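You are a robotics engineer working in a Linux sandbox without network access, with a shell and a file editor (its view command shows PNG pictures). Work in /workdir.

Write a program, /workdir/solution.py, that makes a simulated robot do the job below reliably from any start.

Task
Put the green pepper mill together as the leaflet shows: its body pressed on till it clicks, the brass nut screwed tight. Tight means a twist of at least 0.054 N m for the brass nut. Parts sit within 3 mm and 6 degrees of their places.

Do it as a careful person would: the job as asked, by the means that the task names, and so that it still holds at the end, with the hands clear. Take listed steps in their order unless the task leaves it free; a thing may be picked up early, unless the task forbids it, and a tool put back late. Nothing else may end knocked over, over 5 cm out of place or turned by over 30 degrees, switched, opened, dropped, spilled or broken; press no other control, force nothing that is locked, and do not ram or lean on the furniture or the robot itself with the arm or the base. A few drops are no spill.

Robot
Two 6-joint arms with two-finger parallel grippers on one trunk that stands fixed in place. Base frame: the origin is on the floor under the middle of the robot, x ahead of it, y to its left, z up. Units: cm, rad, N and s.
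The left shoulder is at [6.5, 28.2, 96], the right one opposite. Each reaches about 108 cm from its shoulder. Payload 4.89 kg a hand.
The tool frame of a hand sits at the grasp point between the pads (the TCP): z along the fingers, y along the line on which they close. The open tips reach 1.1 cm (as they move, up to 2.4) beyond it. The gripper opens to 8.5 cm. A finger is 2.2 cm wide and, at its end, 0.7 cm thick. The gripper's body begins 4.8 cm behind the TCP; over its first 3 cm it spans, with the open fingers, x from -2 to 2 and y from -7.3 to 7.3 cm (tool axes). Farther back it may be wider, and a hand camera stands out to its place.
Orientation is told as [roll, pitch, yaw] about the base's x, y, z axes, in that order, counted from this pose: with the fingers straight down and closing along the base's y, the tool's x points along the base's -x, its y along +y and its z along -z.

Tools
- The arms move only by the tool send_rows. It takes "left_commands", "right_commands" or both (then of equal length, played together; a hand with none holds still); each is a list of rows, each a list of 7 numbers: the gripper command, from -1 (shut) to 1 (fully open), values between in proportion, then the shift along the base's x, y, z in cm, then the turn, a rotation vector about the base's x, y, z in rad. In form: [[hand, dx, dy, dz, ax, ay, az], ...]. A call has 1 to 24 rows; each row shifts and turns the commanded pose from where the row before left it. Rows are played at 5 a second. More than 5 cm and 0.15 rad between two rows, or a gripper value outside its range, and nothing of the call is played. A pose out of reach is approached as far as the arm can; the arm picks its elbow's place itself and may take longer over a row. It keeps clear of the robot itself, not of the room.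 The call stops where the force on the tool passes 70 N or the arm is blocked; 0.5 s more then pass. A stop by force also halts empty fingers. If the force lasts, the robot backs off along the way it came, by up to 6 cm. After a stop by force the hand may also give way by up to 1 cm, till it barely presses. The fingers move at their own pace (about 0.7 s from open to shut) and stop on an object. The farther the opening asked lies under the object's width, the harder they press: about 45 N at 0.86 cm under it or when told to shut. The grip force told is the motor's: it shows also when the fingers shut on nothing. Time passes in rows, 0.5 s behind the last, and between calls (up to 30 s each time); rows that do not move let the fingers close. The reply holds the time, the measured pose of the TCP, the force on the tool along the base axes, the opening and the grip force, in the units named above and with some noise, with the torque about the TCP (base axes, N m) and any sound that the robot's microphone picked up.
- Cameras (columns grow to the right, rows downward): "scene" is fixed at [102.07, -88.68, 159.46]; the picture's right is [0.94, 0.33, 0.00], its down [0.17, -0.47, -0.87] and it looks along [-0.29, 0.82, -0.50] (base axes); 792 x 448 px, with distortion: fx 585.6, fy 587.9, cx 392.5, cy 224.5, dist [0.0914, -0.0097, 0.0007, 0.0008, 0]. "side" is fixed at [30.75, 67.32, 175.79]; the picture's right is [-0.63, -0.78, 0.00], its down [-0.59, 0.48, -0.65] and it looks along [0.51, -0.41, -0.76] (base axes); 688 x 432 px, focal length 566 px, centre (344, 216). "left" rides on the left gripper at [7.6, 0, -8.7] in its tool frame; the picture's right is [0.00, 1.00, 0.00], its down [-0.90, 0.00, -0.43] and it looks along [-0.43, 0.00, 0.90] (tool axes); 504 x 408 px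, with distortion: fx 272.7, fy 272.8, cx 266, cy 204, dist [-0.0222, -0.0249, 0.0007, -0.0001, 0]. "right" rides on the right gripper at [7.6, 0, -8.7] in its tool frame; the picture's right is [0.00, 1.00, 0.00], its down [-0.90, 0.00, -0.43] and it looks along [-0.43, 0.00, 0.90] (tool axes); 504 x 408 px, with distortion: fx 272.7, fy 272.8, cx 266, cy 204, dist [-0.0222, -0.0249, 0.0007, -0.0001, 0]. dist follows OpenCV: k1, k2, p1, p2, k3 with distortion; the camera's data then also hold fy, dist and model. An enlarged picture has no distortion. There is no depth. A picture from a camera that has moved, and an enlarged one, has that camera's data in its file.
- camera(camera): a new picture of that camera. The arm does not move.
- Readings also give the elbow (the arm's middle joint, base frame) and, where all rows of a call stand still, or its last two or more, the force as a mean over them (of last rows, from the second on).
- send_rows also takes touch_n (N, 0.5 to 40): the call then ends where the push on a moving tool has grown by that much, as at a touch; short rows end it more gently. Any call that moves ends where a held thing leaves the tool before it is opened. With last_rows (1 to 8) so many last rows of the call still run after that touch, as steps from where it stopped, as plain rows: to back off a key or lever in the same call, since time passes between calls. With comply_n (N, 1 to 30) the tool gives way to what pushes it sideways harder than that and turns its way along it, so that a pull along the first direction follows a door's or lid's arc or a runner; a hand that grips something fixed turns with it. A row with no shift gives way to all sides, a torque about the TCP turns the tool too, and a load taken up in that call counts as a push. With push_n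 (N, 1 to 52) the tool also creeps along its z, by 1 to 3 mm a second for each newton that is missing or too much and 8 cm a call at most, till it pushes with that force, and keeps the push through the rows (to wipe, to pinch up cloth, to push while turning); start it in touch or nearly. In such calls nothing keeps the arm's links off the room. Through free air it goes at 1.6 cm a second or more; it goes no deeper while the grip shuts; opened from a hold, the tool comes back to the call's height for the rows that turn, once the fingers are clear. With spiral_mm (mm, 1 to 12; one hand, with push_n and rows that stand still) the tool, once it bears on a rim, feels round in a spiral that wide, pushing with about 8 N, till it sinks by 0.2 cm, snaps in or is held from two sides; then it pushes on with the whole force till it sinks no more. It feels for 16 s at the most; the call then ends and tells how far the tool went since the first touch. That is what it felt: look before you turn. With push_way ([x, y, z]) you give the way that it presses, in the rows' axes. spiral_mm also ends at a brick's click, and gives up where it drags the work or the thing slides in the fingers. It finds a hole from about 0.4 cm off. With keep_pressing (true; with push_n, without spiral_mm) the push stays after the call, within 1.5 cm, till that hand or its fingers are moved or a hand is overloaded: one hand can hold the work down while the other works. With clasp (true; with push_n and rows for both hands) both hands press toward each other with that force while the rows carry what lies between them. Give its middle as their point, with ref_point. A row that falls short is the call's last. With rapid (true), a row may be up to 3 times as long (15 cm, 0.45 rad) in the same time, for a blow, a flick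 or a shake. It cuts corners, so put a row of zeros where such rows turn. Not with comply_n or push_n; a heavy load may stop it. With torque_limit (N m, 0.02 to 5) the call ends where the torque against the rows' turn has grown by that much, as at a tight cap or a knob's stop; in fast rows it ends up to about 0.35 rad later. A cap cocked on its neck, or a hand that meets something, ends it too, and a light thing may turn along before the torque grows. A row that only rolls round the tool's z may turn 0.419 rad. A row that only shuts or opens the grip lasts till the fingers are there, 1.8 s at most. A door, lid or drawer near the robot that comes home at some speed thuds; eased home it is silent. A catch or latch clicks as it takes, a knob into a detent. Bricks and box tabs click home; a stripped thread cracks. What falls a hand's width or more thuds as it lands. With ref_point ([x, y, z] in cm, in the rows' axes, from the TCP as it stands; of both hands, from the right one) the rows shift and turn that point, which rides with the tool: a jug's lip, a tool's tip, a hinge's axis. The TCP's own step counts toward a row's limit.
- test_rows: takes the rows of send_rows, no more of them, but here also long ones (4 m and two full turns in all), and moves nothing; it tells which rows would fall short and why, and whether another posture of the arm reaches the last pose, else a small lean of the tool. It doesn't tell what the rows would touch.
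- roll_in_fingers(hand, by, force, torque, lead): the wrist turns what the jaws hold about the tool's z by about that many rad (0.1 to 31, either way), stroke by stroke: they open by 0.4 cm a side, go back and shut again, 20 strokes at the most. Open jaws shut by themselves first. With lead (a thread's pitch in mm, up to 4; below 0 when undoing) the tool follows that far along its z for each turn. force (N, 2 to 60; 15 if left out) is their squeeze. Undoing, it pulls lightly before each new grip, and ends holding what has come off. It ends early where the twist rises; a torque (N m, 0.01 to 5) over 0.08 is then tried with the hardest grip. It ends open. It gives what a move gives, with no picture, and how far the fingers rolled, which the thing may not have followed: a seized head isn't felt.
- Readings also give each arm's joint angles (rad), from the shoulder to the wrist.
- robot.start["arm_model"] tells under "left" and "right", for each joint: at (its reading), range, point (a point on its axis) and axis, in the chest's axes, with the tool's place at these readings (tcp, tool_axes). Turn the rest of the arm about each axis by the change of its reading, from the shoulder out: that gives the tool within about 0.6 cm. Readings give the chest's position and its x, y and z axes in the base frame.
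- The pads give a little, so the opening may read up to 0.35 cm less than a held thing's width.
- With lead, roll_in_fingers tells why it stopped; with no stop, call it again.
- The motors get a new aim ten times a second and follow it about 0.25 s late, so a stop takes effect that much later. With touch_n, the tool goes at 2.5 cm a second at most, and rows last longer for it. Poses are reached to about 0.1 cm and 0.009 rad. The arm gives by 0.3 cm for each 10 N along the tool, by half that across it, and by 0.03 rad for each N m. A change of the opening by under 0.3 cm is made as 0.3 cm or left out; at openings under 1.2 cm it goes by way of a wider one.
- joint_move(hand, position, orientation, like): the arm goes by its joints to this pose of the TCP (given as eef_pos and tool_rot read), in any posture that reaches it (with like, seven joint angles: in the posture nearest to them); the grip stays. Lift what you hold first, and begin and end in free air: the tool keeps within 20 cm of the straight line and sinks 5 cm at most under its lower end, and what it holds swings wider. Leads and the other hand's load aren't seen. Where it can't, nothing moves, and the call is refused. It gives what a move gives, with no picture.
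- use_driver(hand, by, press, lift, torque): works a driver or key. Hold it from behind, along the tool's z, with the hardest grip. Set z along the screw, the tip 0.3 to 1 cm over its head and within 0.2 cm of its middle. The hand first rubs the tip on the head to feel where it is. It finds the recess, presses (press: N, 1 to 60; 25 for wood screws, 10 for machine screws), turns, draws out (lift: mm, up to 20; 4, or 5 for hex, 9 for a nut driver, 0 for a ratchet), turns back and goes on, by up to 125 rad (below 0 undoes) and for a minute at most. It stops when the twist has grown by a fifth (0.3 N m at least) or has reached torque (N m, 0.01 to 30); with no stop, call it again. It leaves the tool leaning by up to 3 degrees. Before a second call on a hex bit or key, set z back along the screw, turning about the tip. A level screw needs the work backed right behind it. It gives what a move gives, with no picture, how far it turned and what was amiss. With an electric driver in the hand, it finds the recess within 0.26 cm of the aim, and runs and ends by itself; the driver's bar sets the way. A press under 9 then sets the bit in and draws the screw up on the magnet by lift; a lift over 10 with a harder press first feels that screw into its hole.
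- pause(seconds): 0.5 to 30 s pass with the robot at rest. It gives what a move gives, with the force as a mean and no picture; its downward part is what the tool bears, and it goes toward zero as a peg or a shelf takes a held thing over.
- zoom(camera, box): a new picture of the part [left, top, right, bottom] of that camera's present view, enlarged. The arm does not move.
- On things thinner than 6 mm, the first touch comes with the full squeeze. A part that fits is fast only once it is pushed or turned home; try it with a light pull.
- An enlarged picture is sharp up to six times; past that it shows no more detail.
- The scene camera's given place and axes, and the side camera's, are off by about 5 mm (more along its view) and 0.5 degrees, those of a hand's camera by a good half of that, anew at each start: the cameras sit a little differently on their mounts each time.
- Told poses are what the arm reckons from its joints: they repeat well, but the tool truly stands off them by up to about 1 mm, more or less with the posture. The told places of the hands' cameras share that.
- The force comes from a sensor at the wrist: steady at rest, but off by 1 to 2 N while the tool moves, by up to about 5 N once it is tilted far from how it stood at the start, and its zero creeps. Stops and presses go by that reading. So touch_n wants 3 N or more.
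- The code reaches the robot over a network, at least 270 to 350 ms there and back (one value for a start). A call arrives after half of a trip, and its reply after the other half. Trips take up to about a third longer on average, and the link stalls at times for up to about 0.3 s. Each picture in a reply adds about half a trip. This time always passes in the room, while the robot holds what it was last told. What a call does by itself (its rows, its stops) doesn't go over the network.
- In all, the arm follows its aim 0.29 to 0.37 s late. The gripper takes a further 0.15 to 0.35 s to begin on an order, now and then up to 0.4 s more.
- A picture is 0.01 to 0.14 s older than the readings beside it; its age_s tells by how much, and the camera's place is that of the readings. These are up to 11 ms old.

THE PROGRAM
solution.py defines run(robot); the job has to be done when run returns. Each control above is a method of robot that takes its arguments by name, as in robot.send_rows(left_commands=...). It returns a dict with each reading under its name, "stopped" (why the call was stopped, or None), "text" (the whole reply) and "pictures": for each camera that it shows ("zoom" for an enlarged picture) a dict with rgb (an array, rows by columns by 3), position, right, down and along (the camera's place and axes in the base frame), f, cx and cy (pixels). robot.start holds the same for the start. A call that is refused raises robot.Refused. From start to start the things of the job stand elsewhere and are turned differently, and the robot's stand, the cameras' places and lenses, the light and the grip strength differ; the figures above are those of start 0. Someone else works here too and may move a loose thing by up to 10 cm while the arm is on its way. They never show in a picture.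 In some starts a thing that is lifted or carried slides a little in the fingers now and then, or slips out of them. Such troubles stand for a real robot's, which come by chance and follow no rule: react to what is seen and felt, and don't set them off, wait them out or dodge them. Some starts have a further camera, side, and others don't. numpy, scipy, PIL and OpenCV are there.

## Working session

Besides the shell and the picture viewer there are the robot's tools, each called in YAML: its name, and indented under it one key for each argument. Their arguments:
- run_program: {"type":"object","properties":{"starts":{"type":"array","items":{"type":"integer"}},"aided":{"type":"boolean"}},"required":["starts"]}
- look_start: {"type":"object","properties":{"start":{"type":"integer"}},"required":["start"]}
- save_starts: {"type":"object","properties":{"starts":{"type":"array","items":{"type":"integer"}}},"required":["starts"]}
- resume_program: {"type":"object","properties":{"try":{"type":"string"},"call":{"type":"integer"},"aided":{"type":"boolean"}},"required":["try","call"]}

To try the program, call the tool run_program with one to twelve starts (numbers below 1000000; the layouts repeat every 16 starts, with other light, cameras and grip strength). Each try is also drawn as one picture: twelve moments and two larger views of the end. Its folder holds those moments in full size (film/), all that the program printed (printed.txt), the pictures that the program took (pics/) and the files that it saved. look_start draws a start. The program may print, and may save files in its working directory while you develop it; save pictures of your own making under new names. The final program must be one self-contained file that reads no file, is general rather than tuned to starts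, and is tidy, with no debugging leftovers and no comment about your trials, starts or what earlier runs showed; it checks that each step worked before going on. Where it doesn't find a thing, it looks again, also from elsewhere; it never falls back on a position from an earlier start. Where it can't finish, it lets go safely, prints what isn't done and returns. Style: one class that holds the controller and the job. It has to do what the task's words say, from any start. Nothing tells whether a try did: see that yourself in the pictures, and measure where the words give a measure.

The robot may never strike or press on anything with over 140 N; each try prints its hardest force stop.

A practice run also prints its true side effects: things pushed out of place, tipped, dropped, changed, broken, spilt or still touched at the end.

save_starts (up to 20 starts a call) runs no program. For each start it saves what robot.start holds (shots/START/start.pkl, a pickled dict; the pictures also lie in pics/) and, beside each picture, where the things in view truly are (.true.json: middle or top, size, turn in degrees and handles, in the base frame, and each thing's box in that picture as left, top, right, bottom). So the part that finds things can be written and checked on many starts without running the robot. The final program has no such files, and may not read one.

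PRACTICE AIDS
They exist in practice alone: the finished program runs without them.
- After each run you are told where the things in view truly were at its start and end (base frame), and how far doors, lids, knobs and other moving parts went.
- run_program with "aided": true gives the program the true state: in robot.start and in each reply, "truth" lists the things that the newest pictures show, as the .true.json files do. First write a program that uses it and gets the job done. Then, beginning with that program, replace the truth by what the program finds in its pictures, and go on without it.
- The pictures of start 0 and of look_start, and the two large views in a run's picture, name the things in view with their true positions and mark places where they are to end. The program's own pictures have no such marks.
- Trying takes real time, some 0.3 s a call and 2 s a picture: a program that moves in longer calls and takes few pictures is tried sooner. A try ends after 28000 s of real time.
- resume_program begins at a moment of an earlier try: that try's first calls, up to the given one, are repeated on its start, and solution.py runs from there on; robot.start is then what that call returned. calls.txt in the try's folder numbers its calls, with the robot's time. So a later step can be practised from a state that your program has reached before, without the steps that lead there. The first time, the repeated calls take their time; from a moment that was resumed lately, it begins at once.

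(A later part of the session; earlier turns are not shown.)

```bash
cd /workdir; cat src/a_head* src/e_grasp* src/f_job*
```

```text
"""Assembles the pepper mill: foot, shaft, ring, spring, body, guide, top, nut.

Lengths are in cm. A pose is a 4 x 4 matrix in the base frame. A part's own
frame has its origin in the middle of its underside and z along its axis.
"""
import functools
import itertools

import cv2
import numpy as np
from scipy import ndimage
from scipy.optimize import least_squares
from scipy.sparse.csgraph import dijkstra
from scipy.spatial.transform import Rotation

SIDE = {"left": 1, "right": -1}
OTHER = {"left": "right", "right": "left"}
UP = np.array([0.0, 0.0, 1.0])
DOWNWARD = np.diag([-1.0, 1.0, -1.0, 1.0])
FULL_OPENING = 8.5
PAD_HALF_WIDTH = 1.1


# ---------------------------------------------------------- parts and grasps

def first(items):
    return items[0]


def require(condition, trouble):
    if not condition:
        raise RuntimeError(trouble)


def middle(name, pose):
    return pose[:3, 3] + pose[:3, 2] * BANDS[name][-1][2] / 2


def solids_of(things):
    return [cylinder(pose, *band) for name, pose in things.items() for band in BANDS[name]]


def outline_of(things):
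    """Points on the outsides of things."""
    angles = np.linspace(0, 2 * np.pi, 6, endpoint=False)
    return np.concatenate([mapped(pose, np.array([(radius * np.cos(a), radius * np.sin(a), z) for a in angles
                                                  for radius, bottom, top in BANDS[name]
                                                  for z in np.linspace(bottom, top, 2 + int((top - bottom) / 4))]))
                           for name, pose in things.items()])


def spheres_of(name, pose):
    """Rows of x, y, z and radius that roughly cover a part."""
    rows = []
    for radius, bottom, top in BANDS[name]:
        inset = min(0.6 * radius, (top - bottom) / 2)
        heights = np.linspace(bottom + inset, top - inset, 1 + int((top - bottom) / 2))
        rows += [(*(pose[:3, 3] + z * pose[:3, 2]), 0.3 + 1.1 * radius) for z in heights]
    return np.array(rows)


def without(things, *names):
    return {name: pose for name, pose in things.items() if name not in names}


def apart_from(things, name, pose):
    """The things that a part at this pose has to stay out of: the shaft may stand in its rack."""
    return without(things, name, "rack") if name == "shaft" and not is_lying(pose) else without(things, name)


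TILTS = (0, 20, 40, -20, 10, 30, 52, -40)


def grasp(name, tilt, height, depth, across=0.0):
    """The tool in a part's frame: the pads reach depth past the part's axis at this height."""
    return shift(z=height) @ pointing(tilt, 0) @ shift(-across, 0, depth - finger_reach(WIDTH[name]))


def corner_grasp(name, tilt, height):
    """A grasp with the pads' lowest corner at this height."""
    across = PAD_HALF_WIDTH * np.clip(tilt / 28, -1, 1)
    return grasp(name, tilt, height + (PAD_HALF_WIDTH - abs(across)) * abs(np.sin(np.radians(tilt))), 0, across)


def shallow_grasp(name, tilt, height, beyond):
    """A grasp for a lying part: the pads' tips cross its axis at this height, and reach only so far beyond it."""
    return grasp(name, tilt, height, 0, min(beyond / np.cos(np.radians(tilt)) - PAD_HALF_WIDTH, 0.8))


@functools.lru_cache(None)
def grasps(name):
    """The ways to hold a part for putting it on, the best first."""
    if name == "shaft":
        return [*(grasp(name, tilt, 7.0, 1.25) for tilt in (40, 50, 62)),
                *(shallow_grasp(name, tilt, 6.5, 0.6) for tilt in (50, 62))]
    if name == "body":
        return [*(grasp(name, tilt, 6.3, 1.65) for tilt in (50, 60, 72)),
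                *(grasp(name, tilt, 7.6, 1.4) for tilt in (42, 60, 80))]
    if name == "spring":
        return [*(corner_grasp(name, tilt, 0.7) for tilt in (42, 50)), shallow_grasp(name, 50, 1.3, 0.5)]
    if name == "top":
        return [grasp(name, tilt, 2.5, 1.6) for tilt in TILTS]
    height = {"foot": 1.72, "ring": 1.0, "guide": 1.63, "nut": 0.35}[name]
    return [corner_grasp(name, tilt, height) for tilt in ((42, 50) if name == "ring" else TILTS)]


@functools.lru_cache(None)
def all_grasps(name):
    """Those, and further ways that only serve to move a part or to turn it over."""
    if name == "foot":
        return grasps(name)
    if name == "guide":
        ways = ((33, 0), (-33, 0), (15, 0), (-15, 0), (103, 0), (-103, 0), (118, -0.3), (-131, 0.3))
        return grasps(name) + [grasp(name, tilt, FLANGE, 0.7, across) for tilt, across in ways]
    if name == "shaft":
        more = [grasp(name, 90, height, 0.9 - 0.052 * height) for height in (4.5, 7, 10, 12.5)]
        inverse = [grasp(name, 90, 10.5, 0.5), *(shallow_grasp(name, 55, height, 0.45) for height in (7.5, 11))]
    elif name == "body":
        more = [grasp(name, tilt, height, 1.2) for tilt in (72, 90, 108, 120) for height in (5.2, 7.4)]
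        inverse = [grasp(name, tilt, 5.4, 1.3) for tilt in (45, 65, 90)]
    else:
        inverse = [grasp(name, tilt, HEIGHT[name] / 2, min(RADIUS[name] - spare, 1.3))
                   for tilt, spare in ((90, 0.2), (79, 0.38), (101, 0.38))]
        inverse += [grasp(name, tilt, 2.2, 1.2) if name == "top" else corner_grasp(name, tilt, 0.4) for tilt in TILTS]
        inverse += [shallow_grasp(name, tilt, HEIGHT[name] / 2, RADIUS[name] - 0.2) for tilt in (40, 62)]
        more = inverse
    return grasps(name) + more + [shift(z=HEIGHT[name]) @ turn("y", np.pi) @ hold for hold in inverse]


def width_in(name, hold):
    """How wide a part is between the pads; to be turned over, the guide is held by its flange."""
    pad = mapped(hold, np.array([(x, 0, z) for x in (-PAD_HALF_WIDTH, PAD_HALF_WIDTH) for z in (0, 2.4)]))
    return 2 * RADIUS[name] if name == "guide" and pad[:, 2].min() < FLANGE else WIDTH[name]


def contact(name, held):
    """The frame, in the tool's, where the pads touch a held part; its z lies along the part."""
    return shift(z=finger_reach(WIDTH[name]) - 0.8) @ turn("y", np.arctan2(held[0, 2], held[2, 2]))


def rise_at_mill(name):
    """How far above its seat a part is clear of the mill."""
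    return (HEIGHT["foot"] if name == "shaft" else SHAFT_TIP) + 2.5 - SEAT[name]


def straight(start, end, step):
    """Poses along a straight way, at most step apart."""
    way, rotation = end[:3, 3] - start[:3, 3], rotation_between(start, end)
    shares = np.linspace(0, 1, 2 + int(max(length(way) / step, length(rotation) / 0.1)))
    poses = turn(unit(rotation), shares * length(rotation)) @ start
    poses[:, :3, 3] = start[:3, 3] + shares[:, None] * way
    return poses


def level_ways(start, goal):
    """Ways between two poses that run level, at various heights, and turn and change height at various places."""
    line, lowest = straight(start, goal, 1.0), min(start[2, 3], goal[2, 3])
    across = unit(np.cross(UP, (goal - start)[:3, 3]))
    for share, climb, aside in itertools.product((0, 0.25, 0.5, 0.75, 1), (0, 4, 9, 16), (0, 6, -6, 12, -12)):
        between = shift(*aside * across) @ line[int(share * (len(line) - 1))]
        before, after = (max(end[2, 3], lowest + climb) for end in (start, goal))
        corners = [start, *(shift(z=height - pose[2, 3]) @ pose for pose, height in
                            ((start, before), (between, before), (between, after), (goal, after))), goal]
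        yield np.concatenate([[start], *(straight(a, b, CARRY_STEP)[1:] for a, b in zip(corners, corners[1:])
                                         if not np.allclose(a, b))])


def barrier(gap):
    """Grows steeply as a gap closes; RISKY is reached at about half a centimetre."""
    return np.maximum(gap - 0.3, 0.01) ** -2.0


def nearest_gap(points, radii, centres, sizes):
    """The least gap between two sets of spheres, for each of the leading entries."""
    products = points @ np.swapaxes(centres, -1, -2)
    squares = dot(points, points)[..., None] + dot(centres, centres)[..., None, :] - 2 * products
    return (np.sqrt(np.maximum(squares, 0)) - radii[:, None] - sizes).min((-1, -2))


def arm_spheres(hand, joints, opening, load=()):
    """Centres and radii of the spheres over an arm, its hand and its load, in that order."""
    tools, centres, radii = arm_at(SIDE[hand], joints)
    carried = np.vstack([hand_spheres(opening), *load])
    return np.concatenate([centres, mapped(tools, carried[:, :3])], -2), np.append(radii, carried[:, 3])


def detours(hand, ends):
    """Postures that may serve on the way between two others."""
    side = SIDE[hand]
    start, goal = arm_at(side, ends)[0]
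    inward = unit((SHOULDER * [1, side, 1] - goal[:3, 3]) * [1, 1, 0])
    steps = ((0, 5, 0), (0, 12, 0), (0, 22, 0), (0, 0, 8), (8, 8, 0), (8, 18, 0), (18, 22, 0), (20, 8, 0))
    near = joints_for(side, np.array([shift(*(back * inward + up * UP)) @ end @ shift(z=-out)
                                      for end in (start, goal) for back, up, out in steps]))
    mixed = np.hstack([near[:, :3], np.roll(near[:, 3:], len(steps), 0)])
    return np.vstack([joints_for(side, np.array([HOME[hand], shift(18, -16 * side, 2) @ HOME[hand]])), near, mixed])


RISKY, MOST_DARING = 25.0, 3.0
FREE_STEP, CARRY_STEP = 3.5, 1.5
AZIMUTHS = np.radians(np.arange(0, 360, 15))
HOME = {hand: shift(36, 30 * side, 122) @ DOWNWARD for hand, side in SIDE.items()}
SURVEY = ((56, 8, 5, 0), (66, 14, 15, -45), (62, 8, -10, -115), (60, -2, 15, 40), (70, 8, 28, 0))
SURVEY_HEIGHT, STANDARD_COUNTER = 121.5, 90.0
SURE = dict(dict.fromkeys(SEAT, 0.62), shaft=0.45, spring=0.5, mill=0.4)
LOOK_ALIKE = ("ring", "spring", "nut")
KEPT, SLID, SWUNG = ((0.01, 0.03, 0.01, 0.003, 0.003, 0.003), (0.03, 0.03, 0.35, 0.003, 0.005, 0.003),
                     (0.35, 0.04, 0.35, 0.02, 0.15, 0.02))
NUDGES = ((0, 0), (0, 0), (0.1, 0), (-0.1, 0), (0, 0.1), (0, -0.1))
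TWISTS = tuple((0, 0, np.radians(angle)) for angle in (0, 22, 45, -22, 10, -35))
PRESS_OPENING, PRESS_RISE, MILL_LIFT = 3.3, 8.0, 3.4
PITCH, NUT_TRAVEL, NUT_RISE = 0.7, 0.5, 4.0
SQUARE_PLAY, GRIP_GIVE = 0.22, 1.15
ATTEMPTS = 5
SEARCH_ORDER = ("shaft", "body", "top", "foot", "guide", "ring", "nut", "spring")


class MillAssembler:
    """Controls both arms and builds the mill. A step that fails raises RuntimeError and is tried anew."""

    def __init__(self, robot):
        self.robot, self.reading = robot, robot.start
        self.asked = dict.fromkeys(SIDE, FULL_OPENING)
        self.bias = dict.fromkeys(SIDE, np.zeros(3))
        self.camera_error = dict.fromkeys(SIDE, np.eye(4))
        self.height_error = dict.fromkeys(SIDE, 0.0)
        self.mount = {hand: inverted(camera_pose(robot.start["pictures"][hand])) @ self.tool(hand) for hand in SIDE}
        self.counter_tones = {}
        self.level, self.edge, self.free_counter = STANDARD_COUNTER, None, None
        self.counter, self.furniture = [], []
        self.things, self.built, self.planned_risk, self.daring = {}, [], 0.0, 1.0
        self.held, self.imprint = {}, None
        self.approaches = {key: [] for key in itertools.product(SIDE, SEAT)}

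    # ------------------------------------------------------------ planning

    def risk(self, hand, joints, opening, things, snug=None, load=(), other=None):
        """How close postures come to anything. With snug, the hand may near the counter and those things closely."""
        risks = barrier(joint_room(joints))
        reachable = risks < 4 * RISKY
        points, radii = arm_spheres(hand, joints[reachable], opening, load)
        groups = [(self.counter, 1 if snug is None else 4), (self.furniture, 1)]
        groups += [(solids_of({name: pose}), 4 if name in (snug or ()) else 1) for name, pose in things.items()]
        total = barrier(2 + nearest_gap(points[:, BULKY], radii[BULKY], points[:, LOWER_ARM], radii[LOWER_ARM]))
        for solids, weight in groups:
            if solids:
                gaps = np.min([distance(points, solid) - radii for solid in solids], 0)
                gaps[:, ARM.stop:] *= max(weight, self.daring)
                total += barrier(gaps.min(1))
        if load:
            total += np.clip(self.edge + 3 - points[:, -len(load[0]):, 0].mean(1), 0, 2)
        if other is not None:
            total += barrier(nearest_gap(points, radii, *other))
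        risks[reachable] += total
        return np.where(reachable, risks, barrier(0.0))

    def visit_risk(self, hand, name, places, holds, rise, things, snug=()):
        """The risk of taking up or setting down a part, for each of its places or of the tool's poses on it."""
        tools, width = places @ holds, width_in(name, holds.reshape(-1, 4, 4)[0])
        backed = np.array([shift(z=-way) for way in (0, BACK_OFF / 2, BACK_OFF)])
        raised = np.array([shift(z=way) for way in np.linspace(0, rise, 2 + int(rise / 7))])
        risks = np.zeros(len(tools))
        for poses, opening in ((tools[:, None] @ backed, width + SLACK), (raised @ tools[:, None], width)):
            alive = risks < RISKY
            joints = joints_for(SIDE[hand], poses[alive])
            jumps = abs(np.diff(joints, axis=1)).max((1, 2), initial=0) > 1.5
            found = self.risk(hand, joints, opening, without(things, name), snug).max(1) + RISKY * jumps
            risks[alive] = np.maximum(risks[alive], found)
        return risks

    def travel(self, hand, tools):
        """How far an arm has to move to each of these tool poses."""
        return length((joints_for(SIDE[hand], tools) - joints_for(SIDE[hand], self.tool(hand))) * JOINT_LEVER)

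    def best_pickup(self, hand, name, hold, things):
        """(risk, tool in the part's frame) for the best way round to take a part with this grasp."""
        holds = turn("z", AZIMUTHS[::6] if name == "shaft" else AZIMUTHS) @ hold
        tools = things[name] @ holds
        sight = np.linspace(self.eye(hand, tools), things[name][:3, 3] + 0.3 * UP, 20)
        hidden = np.any([distance(sight, solid).min(0) < 0 for solid in solids_of(without(things, name))], 0)
        stretched = np.minimum(barrier(joint_room(joints_for(SIDE[hand], shift(z=10) @ tools))), 3.0)
        tried = sum(tools[:, :3, 2] @ way > 0.9 for way in self.approaches[hand, name])
        rise, snug = (rise_at_mill(name), self.built) if self.is_on_mill(name, things[name]) else (4.0, ())
        risks = self.visit_risk(hand, name, things[name], holds, rise, things, snug)
        risks += 2.0 * hidden + stretched + 1.5 * tried
        return risks.min(), holds[risks.argmin()]

    def best_placing(self, hand, name, hold, goal, things, on_mill):
        """(risk, part's pose) for the best way round to set down a part at a goal."""
        poses = goal @ turn("z", AZIMUTHS)
        if not on_mill:
            outline = mapped(poses, outline_of({name: np.eye(4)}))
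            gaps = [distance(outline, solid) for solid in solids_of(apart_from(things, name, goal)) + self.furniture]
            risks = barrier(np.min([*gaps, outline[..., 0] - self.edge], axis=(0, 2)))
            risks += self.visit_risk(hand, name, shift(z=0.3) @ poses, hold, 4.0, things)
        else:
            stack = list(SEAT)[:list(SEAT).index(name)]
            risks = self.visit_risk(hand, name, shift(z=0.3) @ poses, hold, rise_at_mill(name), things, stack)
            if name == "top":
                risks = ndimage.maximum_filter1d(risks, 7, mode="wrap")
        if hand in self.held:
            risks += 0.004 * self.travel(hand, poses @ hold)
        return risks.min(), poses[risks.argmin()]

    def best_way(self, name, things, goal, on_mill=True):
        """(risk, hand, tool in the part's frame) for the best way to bring a part to a goal in one go."""
        best = (RISKY, None, None)
        for rank, hold in enumerate(grasps(name)):
            for hand in SIDE:
                if 0.4 * rank < best[0]:
                    risk, turned = self.best_pickup(hand, name, hold, things)
                    risk += 0.4 * rank
                    if risk < best[0]:
                        risk += self.best_placing(hand, name, turned, goal, things, on_mill)[0]
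                        best = min(best, (risk, hand, turned), key=first)
        return best

    def best_press(self, site, things):
        """(risk, hand, its pose) for pressing on the body's rim at a site."""
        best, others = (RISKY, None, None), without(things, "foot", "shaft", "ring", "spring", "body")
        for tilt, hand in itertools.product((0, 15, 28), SIDE):
            poses = site @ shift(z=SEAT["body"]) @ turn("z", AZIMUTHS) @ corner_grasp("body", tilt, HEIGHT["body"])
            joints = joints_for(SIDE[hand], np.array([poses, shift(z=PRESS_RISE) @ poses]))
            risks = self.risk(hand, joints, PRESS_OPENING, others).max(0) + 0.08 * tilt
            risks += 0.004 * self.travel(hand, poses)
            best = min(best, (risks.min(), hand, poses[risks.argmin()]), key=first)
        return best

    def best_pair(self, site, things):
        """(risk, turning hand, its pose, the other hand's pose) for tightening the nut at a site."""
        best = (RISKY, None, None, None)
        over = site @ shift(z=SEAT["nut"]) @ turn("z", AZIMUTHS) @ grasps("nut")[0]
        for hand in SIDE:
            joints = joints_for(SIDE[hand], over)
            postures = np.array([joints, joints_for(SIDE[hand], shift(z=NUT_RISE) @ over)])
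            turning = np.median(self.risk(hand, postures, WIDTH["nut"] + SLACK, without(things, "nut"), SEAT).max(0))
            points, radii = arm_spheres(hand, joints[::3], WIDTH["nut"] + SLACK)
            swept = points[:, :BULKY.stop].reshape(-1, 3), np.tile(radii[:BULKY.stop], len(points))
            for tilt in (85, 75) if turning < best[0] else ():
                holds = site @ shift(z=SEAT["top"]) @ turn("z", AZIMUTHS) @ grasp("top", tilt, 2.2, 0.9)
                poses = holds[:, None] @ np.array([shift(z=-way) for way in (0, BACK_OFF)])
                risks = self.risk(OTHER[hand], joints_for(-SIDE[hand], poses), FULL_OPENING - 1, without(things, "top"),
                                  SEAT, other=swept).max(1) + turning + 0.03 * (85 - tilt)
                best = min(best, (risks.min(), hand, over[abs(joints[:, 5]).argmin()], holds[risks.argmin()]),
                           key=first)
        return best

    def free_spots(self, name, things, count):
        """Points on the bare counter with room for a part, the roomiest and handiest first."""
        grid = level_grid(MAP_X, MAP_Y, self.level)
        others = solids_of(without(things, name)) + self.furniture
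        room = np.min([self.free_counter - 1, *(distance(grid + UP, solid) for solid in others)], 0)
        scores = np.minimum(room, 8) - 0.15 * np.hypot(np.maximum(grid[..., 0] - 68, 0) * 2, grid[..., 1])
        scores[room < RADIUS[name] + 1.2] = -np.inf
        spots = []
        while len(spots) < count and np.isfinite(scores.max()):
            spots.append(grid[np.unravel_index(scores.argmax(), scores.shape)])
            scores[length(grid - spots[-1]) < 5] = -np.inf
        return spots

    def resting_places(self, name, things, lying):
        """Poses for a part on free spots: standing, or else lying in various directions."""
        poses = [rest for rest in rests(name) if abs(lean(rest) - 90 * lying) < 25][:1]
        return [shift(*spot) @ turn("z", yaw) @ pose for spot in self.free_spots(name, things, 6) for pose in poses
                for yaw in (AZIMUTHS[::3] if lying else [0.0])]

    def pickups(self, name, things):
        """(risk, tool in the part's frame, hand) for every way to take a part up, the safest first."""
        ways = [(*self.best_pickup(hand, name, hold, things), hand) for hold in all_grasps(name) for hand in SIDE]
        return sorted(ways, key=first)

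    def moves(self, name, things, lying):
        """(risk, hand, tool in the part's frame, goal) for each place a part can be moved to, the safest first."""
        pickups, moves = self.pickups(name, things), []
        for goal in self.resting_places(name, things, lying):
            best = (RISKY, None, None, goal)
            for risk, hold, hand in pickups:
                if risk + 2 < best[0]:
                    placing = self.best_placing(hand, name, hold, goal, things, False)[0]
                    best = min(best, (risk + placing, hand, hold, goal), key=first)
            moves.append(best)
        return sorted((move for move in moves if move[1]), key=first)

    def onward_risk(self, name, things, standing_first):
        """The risk of bringing a part to its seat, in one go or after standing it up elsewhere."""
        if not standing_first:
            return self.best_way(name, things, things["foot"] @ shift(z=SEAT[name]))[0]
        return min((risk / 2 + self.onward_risk(name, {**things, name: goal}, False)
                    for risk, _, _, goal in self.moves(name, things, False)[:3]), default=RISKY)

    def site_risk(self, site):
        """The summed risk of finishing the mill with its foot at this pose."""
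        things, total = {**self.things, **self.group("foot", site)}, 0.0
        for name in (name for name in ORDER if name not in self.built):
            goal = site @ shift(z=SEAT[name])
            risk = self.best_way(name, things, goal)[0]
            if risk >= RISKY:
                risk = 6 + min(self.best_placing(hand, name, grasps(name)[0], goal, things, True)[0] for hand in SIDE)
            things[name], total = goal, total + risk
            if name == "body":
                total += self.best_press(site, things)[0]
        return total + 2 * self.best_pair(site, things)[0]

    def best_shift(self, name, handle):
        """(risk, hand, tool over the site, new site) for carrying the mill by its handle to where it frees a part."""
        best, loose = (np.inf, None, None, None), without(self.things, *self.built)
        holds = np.concatenate([shift(z=SEAT[handle]) @ turn("z", AZIMUTHS) @ hold for hold in grasps(handle)])
        for site in (shift(*spot) for spot in self.free_spots("foot", loose, 24)):
            way = shift(z=MILL_LIFT) @ straight(self.site(), site, 2.0)
            gap = min(distance(mapped(way, outline_of({"foot": np.eye(4)})), solid).min() for solid in solids_of(loose))
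            if gap < 0.6 or len(way) < 4 or self.pickups(name, {**loose, **self.group("foot", site)})[0][0] > RISKY / 2:
                continue
            onward = self.site_risk(site) + 0.3 * len(way)
            for hand in SIDE:
                risks = np.max([self.visit_risk(hand, handle, stop, holds, 0.5, {**loose, **self.group("foot", stop)},
                                                self.built) for stop in (self.site(), *way, site)], 0)
                if risks.min() < RISKY:
                    best = min(best, (risks.min() + onward, hand, holds[risks.argmin()], site), key=first)
        return best
```

```bash
cd /workdir; cat src/g_move* src/h_look*
```

```text
    def travel_risk(self, hand, joints):
        """The risk of postures for an arm as it is now, with its load, and with the other arm where it is."""
        other, (name, held) = OTHER[hand], self.held.get(hand, (None, None))
        return self.risk(hand, joints, self.opening(hand), without(self.things, name),
                         load=[spheres_of(name, held)] if name else (),
                         other=arm_spheres(other, joints_for(SIDE[other], self.tool(other)), self.opening(other)))

    def route(self, hand, goal):
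        """Postures between which straight joint moves bring the tool to a pose without touching anything."""
        ends = joints_for(SIDE[hand], np.array([self.tool(hand), goal]))
        risks = self.travel_risk(hand, ends)
        require(risks[1] < 8 * RISKY, f"the {hand} arm can't go there")
        limit = max(4.0, 1.05 * risks.max())
        path = self.cheapest_path(hand, np.vstack([ends, detours(hand, ends)]), limit)
        if path is None:
            ways = np.array([self.way_out(hand, end) for end in ends])
            path = self.cheapest_path(hand, np.vstack([ends, *ways, detours(hand, ways[:, -1])]), 2 * limit)
        require(path is not None, f"there is no free way for the {hand} arm")
        return path

    def way_out(self, hand, joints):
        """Postures that lead from a cramped one, step by step, to where there is more room."""
        random, way = np.random.default_rng(0), [joints]
        for _ in range(12):
            trials = way[-1] + 3 * unit(random.normal(size=(120, 6))) / JOINT_LEVER
            way.append(trials[self.travel_risk(hand, trials).argmin()])
        return way[1:]

    def cheapest_path(self, hand, nodes, limit):
        """The best way from the first posture to the second, by way of the others, within a limit of risk; or None."""
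        nodes = nodes[self.travel_risk(hand, nodes) <= limit]
        spans = length((nodes[:, None] - nodes) * JOINT_LEVER)
        costs, known = spans + 12.0, set()
        while True:
            totals, before = dijkstra(costs, indices=0, return_predecessors=True)
            if np.isinf(totals[1]):
                return None
            path = [1]
            while path[0]:
                path.insert(0, before[path[0]])
            fresh = set(zip(path, path[1:])) - known
            if not fresh:
                return nodes[path]
            for a, b in fresh:
                risks = self.travel_risk(hand, np.linspace(nodes[a], nodes[b], 3 + int(spans[a, b] / 1.2)))
                costs[a, b] = 12 + spans[a, b] * (1 + 1.5 * risks.mean()) if risks.max() <= limit else np.inf
            known |= fresh

    # -------------------------------------------------------------- moving

    def act(self, control, **arguments):
        """Use a control of the robot, keep its readings, and notice when a part has left the fingers."""
        self.reading = reply = getattr(self.robot, control)(**arguments)
        require("blocked" not in str(reply["stopped"]), "an arm was blocked")
        if self.held and ("left the tool" in str(reply["stopped"]) or any(map(self.feels_empty, self.held))):
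            self.reading = self.robot.pause(seconds=1.0)
        for hand, (name, held) in list(self.held.items()):
            if self.feels_empty(hand):
                del self.held[hand]
                self.things.pop(name, None)
                if self.is_on_mill(name, self.tool(hand) @ held):
                    self.things[name] = self.seat(name)
                raise RuntimeError(f"the {name} slipped out of the fingers")
        return reply

    def feels_empty(self, hand):
        return self.reading[hand + "_grip_force"] < 4 or self.opening(hand) < 0.4 * WIDTH[self.held[hand][0]]

    def tool(self, hand):
        pose = shift(*(self.reading[hand + "_eef_pos"] + self.bias[hand]))
        pose[:3, :3] = Rotation.from_euler("xyz", self.reading[hand + "_tool_rot"]).as_matrix()
        return pose @ DOWNWARD

    def opening(self, hand):
        return round(float(self.reading[hand + "_opening"]), 1)

    def send(self, hand, steps, **limits):
        """Play steps (shift and turn) with the grip as it is; tells whether they ran to their end."""
        rows = [[2 * self.asked[hand] / FULL_OPENING - 1, *map(float, step)] for step in steps]
        return not any(self.act("send_rows", **{hand + "_commands": rows[k:k + 24]}, **limits)["stopped"]
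                       for k in range(0, len(rows), 24))

    def follow(self, hand, poses, **limits):
        steps = np.hstack([np.diff(poses[:, :3, 3], axis=0), rotation_between(poses[:-1], poses[1:])])
        return self.send(hand, steps, **limits)

    def slide(self, hand, goal, step=1.5, **limits):
        """Move the tool straight to a pose; tells whether it got there."""
        return self.follow(hand, straight(self.tool(hand), goal, step), **limits)

    def go(self, hand, goal):
        """Move the tool to a pose, round whatever is in the way."""
        postures, step = self.route(hand, goal), CARRY_STEP if hand in self.held else FREE_STEP
        for start, end in zip(postures, postures[1:]):
            for count in itertools.count(2):
                poses = arm_at(SIDE[hand], np.linspace(start, end, count))[0]
                if (length(np.diff(poses[:, :3, 3], axis=0)).max() < step
                        and length(rotation_between(poses[:-1], poses[1:])).max() < 0.13):
                    break
            require(self.follow(hand, poses), f"the {hand} arm was stopped on its way")

    def carry(self, hand, goal):
        """Bring the held part to a pose: slowly, low, well inside the counter's edge and not over other parts."""
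        name, held = self.held[hand]
        best, tool = (np.inf, None), goal @ inverted(held)
        others = np.array([middle(*item)[:2] for item in without(self.things, name, *self.built[1:]).items()])
        for poses in level_ways(self.tool(hand), tool):
            joints = joints_for(SIDE[hand], poses)
            risks = self.travel_risk(hand, joints)
            if risks.max() <= max(4.0, 1.05 * risks[[0, -1]].max()) < 8 * RISKY and abs(np.diff(joints.T)).max() < 0.4:
                places = (poses @ held)[:, :3, 3]
                crowding = np.exp(-(length(places[:, None, :2] - others) / (RADIUS[name] + 2)) ** 2).sum(1)
                harm = (places[:, 2] - self.level) * (1 + 10 / np.maximum(places[:, 0] - self.edge, 2) + 4 * crowding)
                best = min(best, ((harm + 25 * risks).sum(), poses), key=first)
        if best[1] is None:
            self.go(hand, tool)
        else:
            require(self.follow(hand, best[1]), f"the {hand} arm was stopped on its way")

    def set_opening(self, hand, width):
        if abs(width - self.asked[hand]) > 0.01:
            self.asked[hand] = min(width, FULL_OPENING)
            self.send(hand, np.zeros((1, 6)))

    def park(self, hand):
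        if length(self.tool(hand)[:3, 3] - HOME[hand][:3, 3]) > 3:
            self.go(hand, HOME[hand])

    # ------------------------------------------------------------- looking

    def in_picture(self, hand, tools, points):
        """Pixel places, in the hand camera's own picture, of points seen from tool poses."""
        lens = self.robot.start["pictures"][hand]
        seen = mapped(self.mount[hand] @ inverted(tools), points)
        slopes = np.clip(seen[..., :2] / np.maximum(seen[..., 2:], 1), -1.1, 1.1)
        squared, (k1, k2) = dot(slopes, slopes)[..., None], lens.get("dist", (0, 0))[:2]
        return slopes * (1 + k1 * squared + k2 * squared ** 2) * lens["f"] + [lens["cx"], lens["cy"]]

    def picture_size(self, hand):
        return np.array(self.robot.start["pictures"][hand]["rgb"].shape[1::-1])

    def load_solids(self, hand, tool):
        return [solid for name, held in [self.held.get(hand, (None, None))] if name
                for solid in solids_of({name: tool @ held})]

    def under_counter(self):
        return [box(shift(self.edge + 40), (40, 200, self.level - 0.5))]

    def eye(self, hand, tools):
        return (tools @ inverted(self.mount[hand]))[..., :3, 3]

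    def look(self, hand, points=None, margin=0.8):
        """A picture from a hand's camera, enlarged to some points or else of all that it sees."""
        size = self.picture_size(hand)
        centre = half = size / 2
        if points is not None:
            pixels = self.in_picture(hand, self.tool(hand), np.vstack([points + margin * way for way in np.eye(3)]
                                                                      + [points - margin * way for way in np.eye(3)]))
            low, high = np.clip(pixels.min(0), 0, size), np.clip(pixels.max(0), 0, size)
            half = half * np.clip(max((high - low) / size), 1 / 6, 1)
            centre = np.clip((low + high) / 2, half, size - half)
        picture = self.robot.zoom(camera=hand, box=np.round([*(centre - half), *(centre + half)]).astype(int).tolist())
        picture = picture["pictures"]["zoom"]
        view = {key: picture[key] for key in ("rgb", "f", "cx", "cy")}
        view.update(told=camera_pose(picture), opening=self.opening(hand))
        self.correct(hand, view)
        self.bias[hand] = view["tool"][:3, 3] - self.reading[hand + "_eef_pos"]
        return view

    def correct(self, hand, view):
        """Give a view the camera's true pose, as far as it is known."""
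        pose = shift(z=self.height_error[hand]) @ view["told"] @ self.camera_error[hand]
        tool = pose @ self.mount[hand]
        view.update(pose=pose, tool=tool, hiders=hand_solids(tool, view["opening"]) + self.load_solids(hand, tool))
        view["counter tones"] = self.counter_tones.get(hand)

    def visibility(self, hand, tool, targets):
        """The share of the targets' outsides that a hand's camera would see from a tool pose."""
        points = outline_of(targets)
        pixels = self.in_picture(hand, tool, points)
        seen = ((pixels > 8) & (pixels < self.picture_size(hand) - 8)).all(-1)
        lines = points[:, None] + (self.eye(hand, tool) - points)[:, None] * np.linspace(0.03, 0.9, 36)[:, None]
        others = without(self.things, *targets, *(name for name, _ in self.held.values()))
        hiders = hand_solids(tool, self.opening(hand)) + self.load_solids(hand, tool)
        for solid in hiders + solids_of(others) + self.furniture + self.under_counter():
            seen &= distance(lines, solid).min(1) > 0
        return seen.mean()

    def go_to_see(self, hand, targets, near, ranges=(24, 30), unlike=None, lowest=0.0):
        """Bring the camera to where it sees the targets well: near one tool pose, from another side than a second."""
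        points = outline_of(targets)
        centre = (points.min(0) + points.max(0)) / 2
        stances = [near - shift(*near[:3, 3]) + np.eye(4)]
        stances += [pointing(tilt, azimuth) for tilt in (0, 20, 40) for azimuth in range(0, 360, 30)]
        sights = [inverted(self.mount[hand]) @ shift(*(far * unit(np.array([across, down, 1]))))
                  for far in ranges for across in (-0.4, 0, 0.4) for down in (-0.15, 0.15, 0.4)]
        tools = np.array([shift(*centre) @ stance @ shift(*-sight[:3, 3]) for stance in stances for sight in sights])
        joints = joints_for(SIDE[hand], tools)
        costs = length((joints - joints_for(SIDE[hand], near)) * JOINT_LEVER)
        costs += 60 * length(rotation_between(tools, near)) + 25 * self.travel_risk(hand, joints)
        costs += 400 * (np.minimum(tools[:, 2, 3], self.eye(hand, tools)[:, 2]) < lowest)
        if unlike is not None:
            apart = length(unit(self.eye(hand, tools) - centre) - unit(self.eye(hand, unlike) - centre))
            costs += 400 * np.maximum(0.6 - apart, 0)
        best = (400.0, None)
        for k in np.argsort(costs):
            if costs[k] < best[0]:
                best = min(best, (costs[k] + 150 * (1 - self.visibility(hand, tools[k], targets)), k))
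        require(best[1] is not None, f"the {hand} hand finds no place to look from")
        self.go(hand, tools[best[1]])

    def overview(self, hand):
        """Pictures of the whole counter from above."""
        views = []
        for x, y, tilt, azimuth in SURVEY:
            self.go(hand, shift(x, y * SIDE[hand], SURVEY_HEIGHT) @ pointing(tilt, azimuth * SIDE[hand]))
            views.append(self.look(hand))
        return views

    def calibrate_hand(self, hand):
        """Find how the camera sits, from the counter's grain and from the open fingers."""
        self.park(OTHER[hand])
        self.set_opening(hand, FULL_OPENING)
        views = self.overview(hand)
        self.camera_error[hand], level, agreeing = calibrate(views, self.level)
        require(agreeing > 40, f"the {hand} camera can't measure the counter")
        if not self.counter_tones:
            self.level = level
        self.height_error[hand] = self.level - level
        grid = level_grid(np.arange(68, 88, 0.5), np.arange(-20, 20, 0.5), self.level)
        self.counter_tones[hand] = np.median(np.concatenate(
            [values[valid] for values, valid in (from_above(view, tones(view), grid) for view in views)]), 0)
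        tool = self.tool(hand)
        fingers = self.look(hand, mapped(tool, np.reshape(PAD_LINES, (-1, 3))), margin=0.8)
        found, support = fit(wire_shape(PAD_LINES), fingers["tool"], [dict(fingers, hiders=())],
                             (0.4, 0.4, 0.4, 0, 0, 0))
        found = found if support > 0.5 else tool
        found[:3, :3] = tool[:3, :3]
        self.mount[hand] = inverted(fingers["pose"]) @ found
        for view in views:
            self.correct(hand, view)
        return views

    def map_counter(self):
        """Calibrate both cameras, and find the counter, what stands round it, and every part."""
        views = [view for hand in ("right", "left") for view in self.calibrate_hand(hand)]
        bare = colour_map(views, "counter", self.level)
        self.edge, self.free_counter = counter_edge(bare), open_counter(bare)
        self.counter = [box(shift(self.edge + 39, 0, self.level / 2), (40, 200, self.level / 2))]
        self.fence_off(self.edge)
        leaflet = leaflet_pose(views, self.level, self.edge)
        if leaflet is not None:
            self.furniture.append(wedge(leaflet, *LEAFLET))
        self.take_stock("left", views)

    def fence_off(self, rearmost):
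        """Keep the hands from the back of the counter, where other things stand, except as far as the parts lie."""
        self.furniture[:2] = [box(shift(max(self.edge + back, rearmost + room) + 20, 0, self.level), (20, 200, height))
                              for back, room, height in ((30, 1.5, 6.5), (38, 6, 30))]

    def take_stock(self, hand, views=()):
        """Find the mill and all loose parts; for those that one hand doesn't find, the other looks too."""
        missing = [name for name in SEARCH_ORDER if name not in self.built[1:]]
        for hand, views in ((hand, views), (OTHER[hand], ())):
            if missing:
                self.park(OTHER[hand])
                views = views or self.overview(hand)
                for _, x, y, _ in sightings(views, "rack", self.level)[:1]:
                    self.things["rack"] = shift(x, y, self.level)
                missing = [name for name in missing if not self.identify(hand, name, views)]
        require(not missing, f"the {' and the '.join(missing)} can't be seen")
        self.fence_off(outline_of(without(self.things, "rack"))[:, 0].max())

    def group(self, name, pose):
        """The poses of a part and, with the foot, of all that is built on it."""
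        return {part: pose @ shift(z=SEAT[part]) for part in self.built} if name in self.built else {name: pose}

    def site(self):
        return shift(*self.things["foot"][:3, 3])

    def seat(self, name):
        return self.things["foot"] @ shift(z=SEAT[name])

    def mill(self):
        return self.group("foot", self.things["foot"])

    def is_on_mill(self, name, pose):
        return bool(self.built) and name != "foot" and length((middle(name, pose) - self.things["foot"][:3, 3])[:2]) < 2

    def fit_part(self, name, pose, views, reach, tipping=0.0):
        """(pose, support) of a part near a pose; it stays at rest unless it may tip."""
        parts = self.group(name, np.eye(4))
        turning = min(0.2 * reach, 0.14) if is_lying(pose) or "shaft" in parts else 0.0
        lengthwise = reach * (4 if name == "shaft" and is_lying(pose) else 1)
        pivot = shift(*middle(name, pose)) @ turn("z", np.arctan2(pose[1, 2], pose[0, 2]))
        others = without(apart_from(self.things, name, pose), *parts, *(part for part, _ in self.held.values()))
        hiders = solids_of(others) + self.under_counter()
        if name == "spring" and not tipping:
            return fit_coils(pose, views, reach, hiders)
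        return fit(turned_shape(*((part, place[2, 3]) for part, place in parts.items())), pose, views,
                   (lengthwise, reach, 0.1 + tipping, tipping, tipping, turning), pivot, hiders)

    def guesses(self, name, views):
        """For each place where a part may be, the poses that it may have there."""
        on_mill = name in self.things and self.is_on_mill(name, self.things[name])
        if name in self.things and not on_mill:
            yield [self.things[name]]
        lying = [rest for rest in rests(name) if is_lying(rest)]
        for _, x, y, yaw in sightings(views, "body" if name == "foot" and "body" in self.built else name, self.level):
            if name in self.built:
                poses = [np.eye(4)]
            elif yaw is not None:
                poses = [turn("z", way) @ shift(ahead) @ rest for ahead in (0, -1.8, 1.8) for rest in lying
                         for way in (yaw, yaw + np.pi)]
            elif name == "shaft":
                poses = [shift(z=SHAFT_IN_RACK) @ turn("z", way) for way in np.radians([0, 22, 45, 67])]
            else:
                poses = [rest for rest in rests(name) if not is_lying(rest)]
                ways = AZIMUTHS[7:18:2] if name == "spring" else AZIMUTHS[::2]
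                poses += [turn("z", way) @ rest for rest in lying for way in ways if name != "body"]
            poses = [shift(x, y, self.level) @ pose for pose in poses]
            if self.is_vacant(name, poses[0]) and not self.is_on_mill(name, poses[0]):
                yield poses
        if on_mill:
            yield [shift(z=height) @ self.seat(name) for height in (0, 0.8)]

    def is_vacant(self, name, pose):
        """Whether a part can be at this pose: on the counter, and not inside another thing."""
        taken = solids_of(without(self.things, "rack", *self.group(name, pose))) + self.furniture[1:]
        point = middle(name, pose)
        free = point[0] > self.edge - 1 and all(distance(point, solid) > 0 for solid in taken)
        return free or self.is_on_mill(name, pose)

    def sure(self, name):
        """The support that leaves no doubt about a part, or about the mill so far."""
        return SURE[name if name not in self.built[:-1] else "mill"]

    def examine(self, hand, name, poses, views):
        """Add a close picture of a place, from a new side; gives (support, pose) of the guess that fits best there."""
        target, best = self.group(name, poses[0]), (0.0, poses[0])
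        reach = 1.4 if "body" in target else 0.6
        if views or self.visibility(hand, self.tool(hand), target) < 0.9:
            self.go_to_see(hand, target, self.tool(hand), (38, 44), views[0]["tool"] if views else None,
                           lowest=self.level + SHAFT_TIP + 5)
        views.append(self.look(hand, outline_of(target), margin=1 + 2 * reach))
        for count, pose in enumerate(poses):
            for share in (1, 0.5):
                pose, support = self.fit_part(name, pose, views, share * reach, 0.15 * self.is_on_mill(name, pose))
            if self.is_vacant(name, pose):
                best = max(best, (support + 0.05 * (lean(pose) < 10), pose), key=first)
            if count and best[0] > self.sure(name) and name != "shaft" and len(views) == 1:
                break
        return best

    def identify(self, hand, name, views):
        """Look closely at the places where a part may be; tells whether it was found."""
        best, sure = (0.0, None), self.sure(name)
        for poses in self.guesses(name, views):
            close = []
            support, pose = self.examine(hand, name, poses, close)
            if name in LOOK_ALIKE and support > 0.75 * sure and (is_lying(pose) or support < 0.72):
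                support, pose = self.examine(hand, name, poses, close)
            best = max(best, (support, pose), key=first)
            if support > sure:
                break
        if best[0] > 0.75 * sure:
            self.things.update(self.group(name, best[1]))
        return best[0] > 0.75 * sure

    def track(self, hand, name, views, reach):
        """Add a picture of a loose part, or of the mill so far, to those taken; tells whether it is there."""
        views.append(self.look(hand, outline_of(self.group(name, self.things[name])), margin=0.6 + reach))
        tipping = 0.1 * self.is_on_mill(name, self.things[name])
        pose, support = self.fit_part(name, self.things[name], views, reach, tipping)
        if is_lying(pose) and name in ("ring", "nut"):
            centre = shift(*middle(name, pose))
            end_for_end, rival = self.fit_part(name, centre @ turn("z", np.pi) @ inverted(centre) @ pose, views, reach)
            if rival > support + 0.07:
                self.things[name] = end_for_end
                return False
        _, support = self.fit_part(name, pose, views[-1:], 0.02, 0.05 * tipping)
        if support < 0.55 * self.sure(name):
            return False
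        self.things.update(self.group(name, pose))
        return True

    def sees_mill(self, hand):
        """Whether one look shows the mill where it was measured."""
        view = self.look(hand, outline_of(self.mill()), margin=1.2)
        pose, support = self.fit_part("foot", self.things["foot"], [view], 0.3)
        return support > self.sure("foot") and length((pose - self.things["foot"])[:3, 3]) < 0.6

    def locate_mill(self, hand, near):
        """Measure the mill's place from two sides; if it has been moved, look round for it first."""
        for last_try in (False, True):
            before, views = self.things["foot"], []
            for reach in (0.5, 0.2):
                self.go_to_see(hand, self.mill(), near, unlike=views[0]["tool"] if views else None)
                if not self.track(hand, "foot", views, reach):
                    break
            else:
                return
            require(not last_try and self.identify(hand, "foot", [self.look(hand)]), "the mill isn't where it was")
            near = shift(*(self.things["foot"] - before)[:3, 3]) @ near

    def picture_of_hold(self, hand, margin=0.8):
        name, held = self.held[hand]
        points = outline_of({name: np.eye(4)}) * [1, 1, min(1, 8 / HEIGHT[name])]
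        view = self.look(hand, mapped(self.tool(hand) @ held, points), margin)
        others = apart_from(self.things, name, view["tool"] @ held)
        view["hiders"] = hand_solids(view["tool"], view["opening"]) + solids_of(others)
        return view

    def learn_hold(self, hand):
        """Note how a part that has just been gripped looks between the fingers."""
        if self.held[hand][0] == "spring":
            return
        view, (name, held) = self.picture_of_hold(hand), self.held[hand]
        shape = turned_shape((name, 0.0))
        pose, _ = fit(shape, view["tool"] @ held, [view], (0.02, 0.04, 0.02, 0.004, 0.004, 0.004), view["tool"])
        self.held[hand], self.imprint = (name, inverted(view["tool"]) @ pose), imprint(shape, pose, view)

    def check_hold(self, hand):
        """See how the held part sits now: as before, slid along its axis, or slid and turned between the pads."""
        if self.held[hand][0] == "spring":
            return
        view, (name, held) = self.picture_of_hold(hand), self.held[hand]
        fits = [fit(self.imprint, view["tool"] @ held, [view], spread, view["tool"] @ contact(name, held))
                for spread in (KEPT, SLID, SWUNG)]
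        pose, support = fits[np.argmax(np.nan_to_num([support for _, support in fits]) - [0, 0.05, 0.12])]
        self.held[hand] = name, inverted(view["tool"]) @ pose
        if not support > 0.58:
            self.find_hold(hand)

    def find_hold(self, hand):
        """Search a wider picture for a held part that has slid or swung far."""
        view, (name, held) = self.picture_of_hold(hand, 3.5), self.held[hand]
        pose, pivot = view["tool"] @ held, view["tool"] @ contact(name, held)
        guesses = [(pivot @ turn("y", angle) @ inverted(pivot) @ pose, SWUNG) for angle in (0, 0.35, -0.35, 0.7, -0.7)]
        guesses += [(shift(*far * way) @ pose, spread) for far in (0.8, 1.6, 2.4, 3.2) for way, spread in
                    ((pose[:3, 2], SLID), (-pose[:3, 2], SLID), (-UP, SWUNG))]
        shape = turned_shape((name, 0.0))
        fits = [fit(shape, guess, [view], spread, pivot) for guess, spread in [(pose, KEPT), *guesses]]
        handicaps = [0] + [0.05 if spread == SLID else 0.1 for _, spread in guesses]
        pose, _ = fits[np.argmax(np.nan_to_num([support for _, support in fits]) - handicaps)]
        self.held[hand] = name, inverted(view["tool"]) @ pose
        self.learn_hold(hand)
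```

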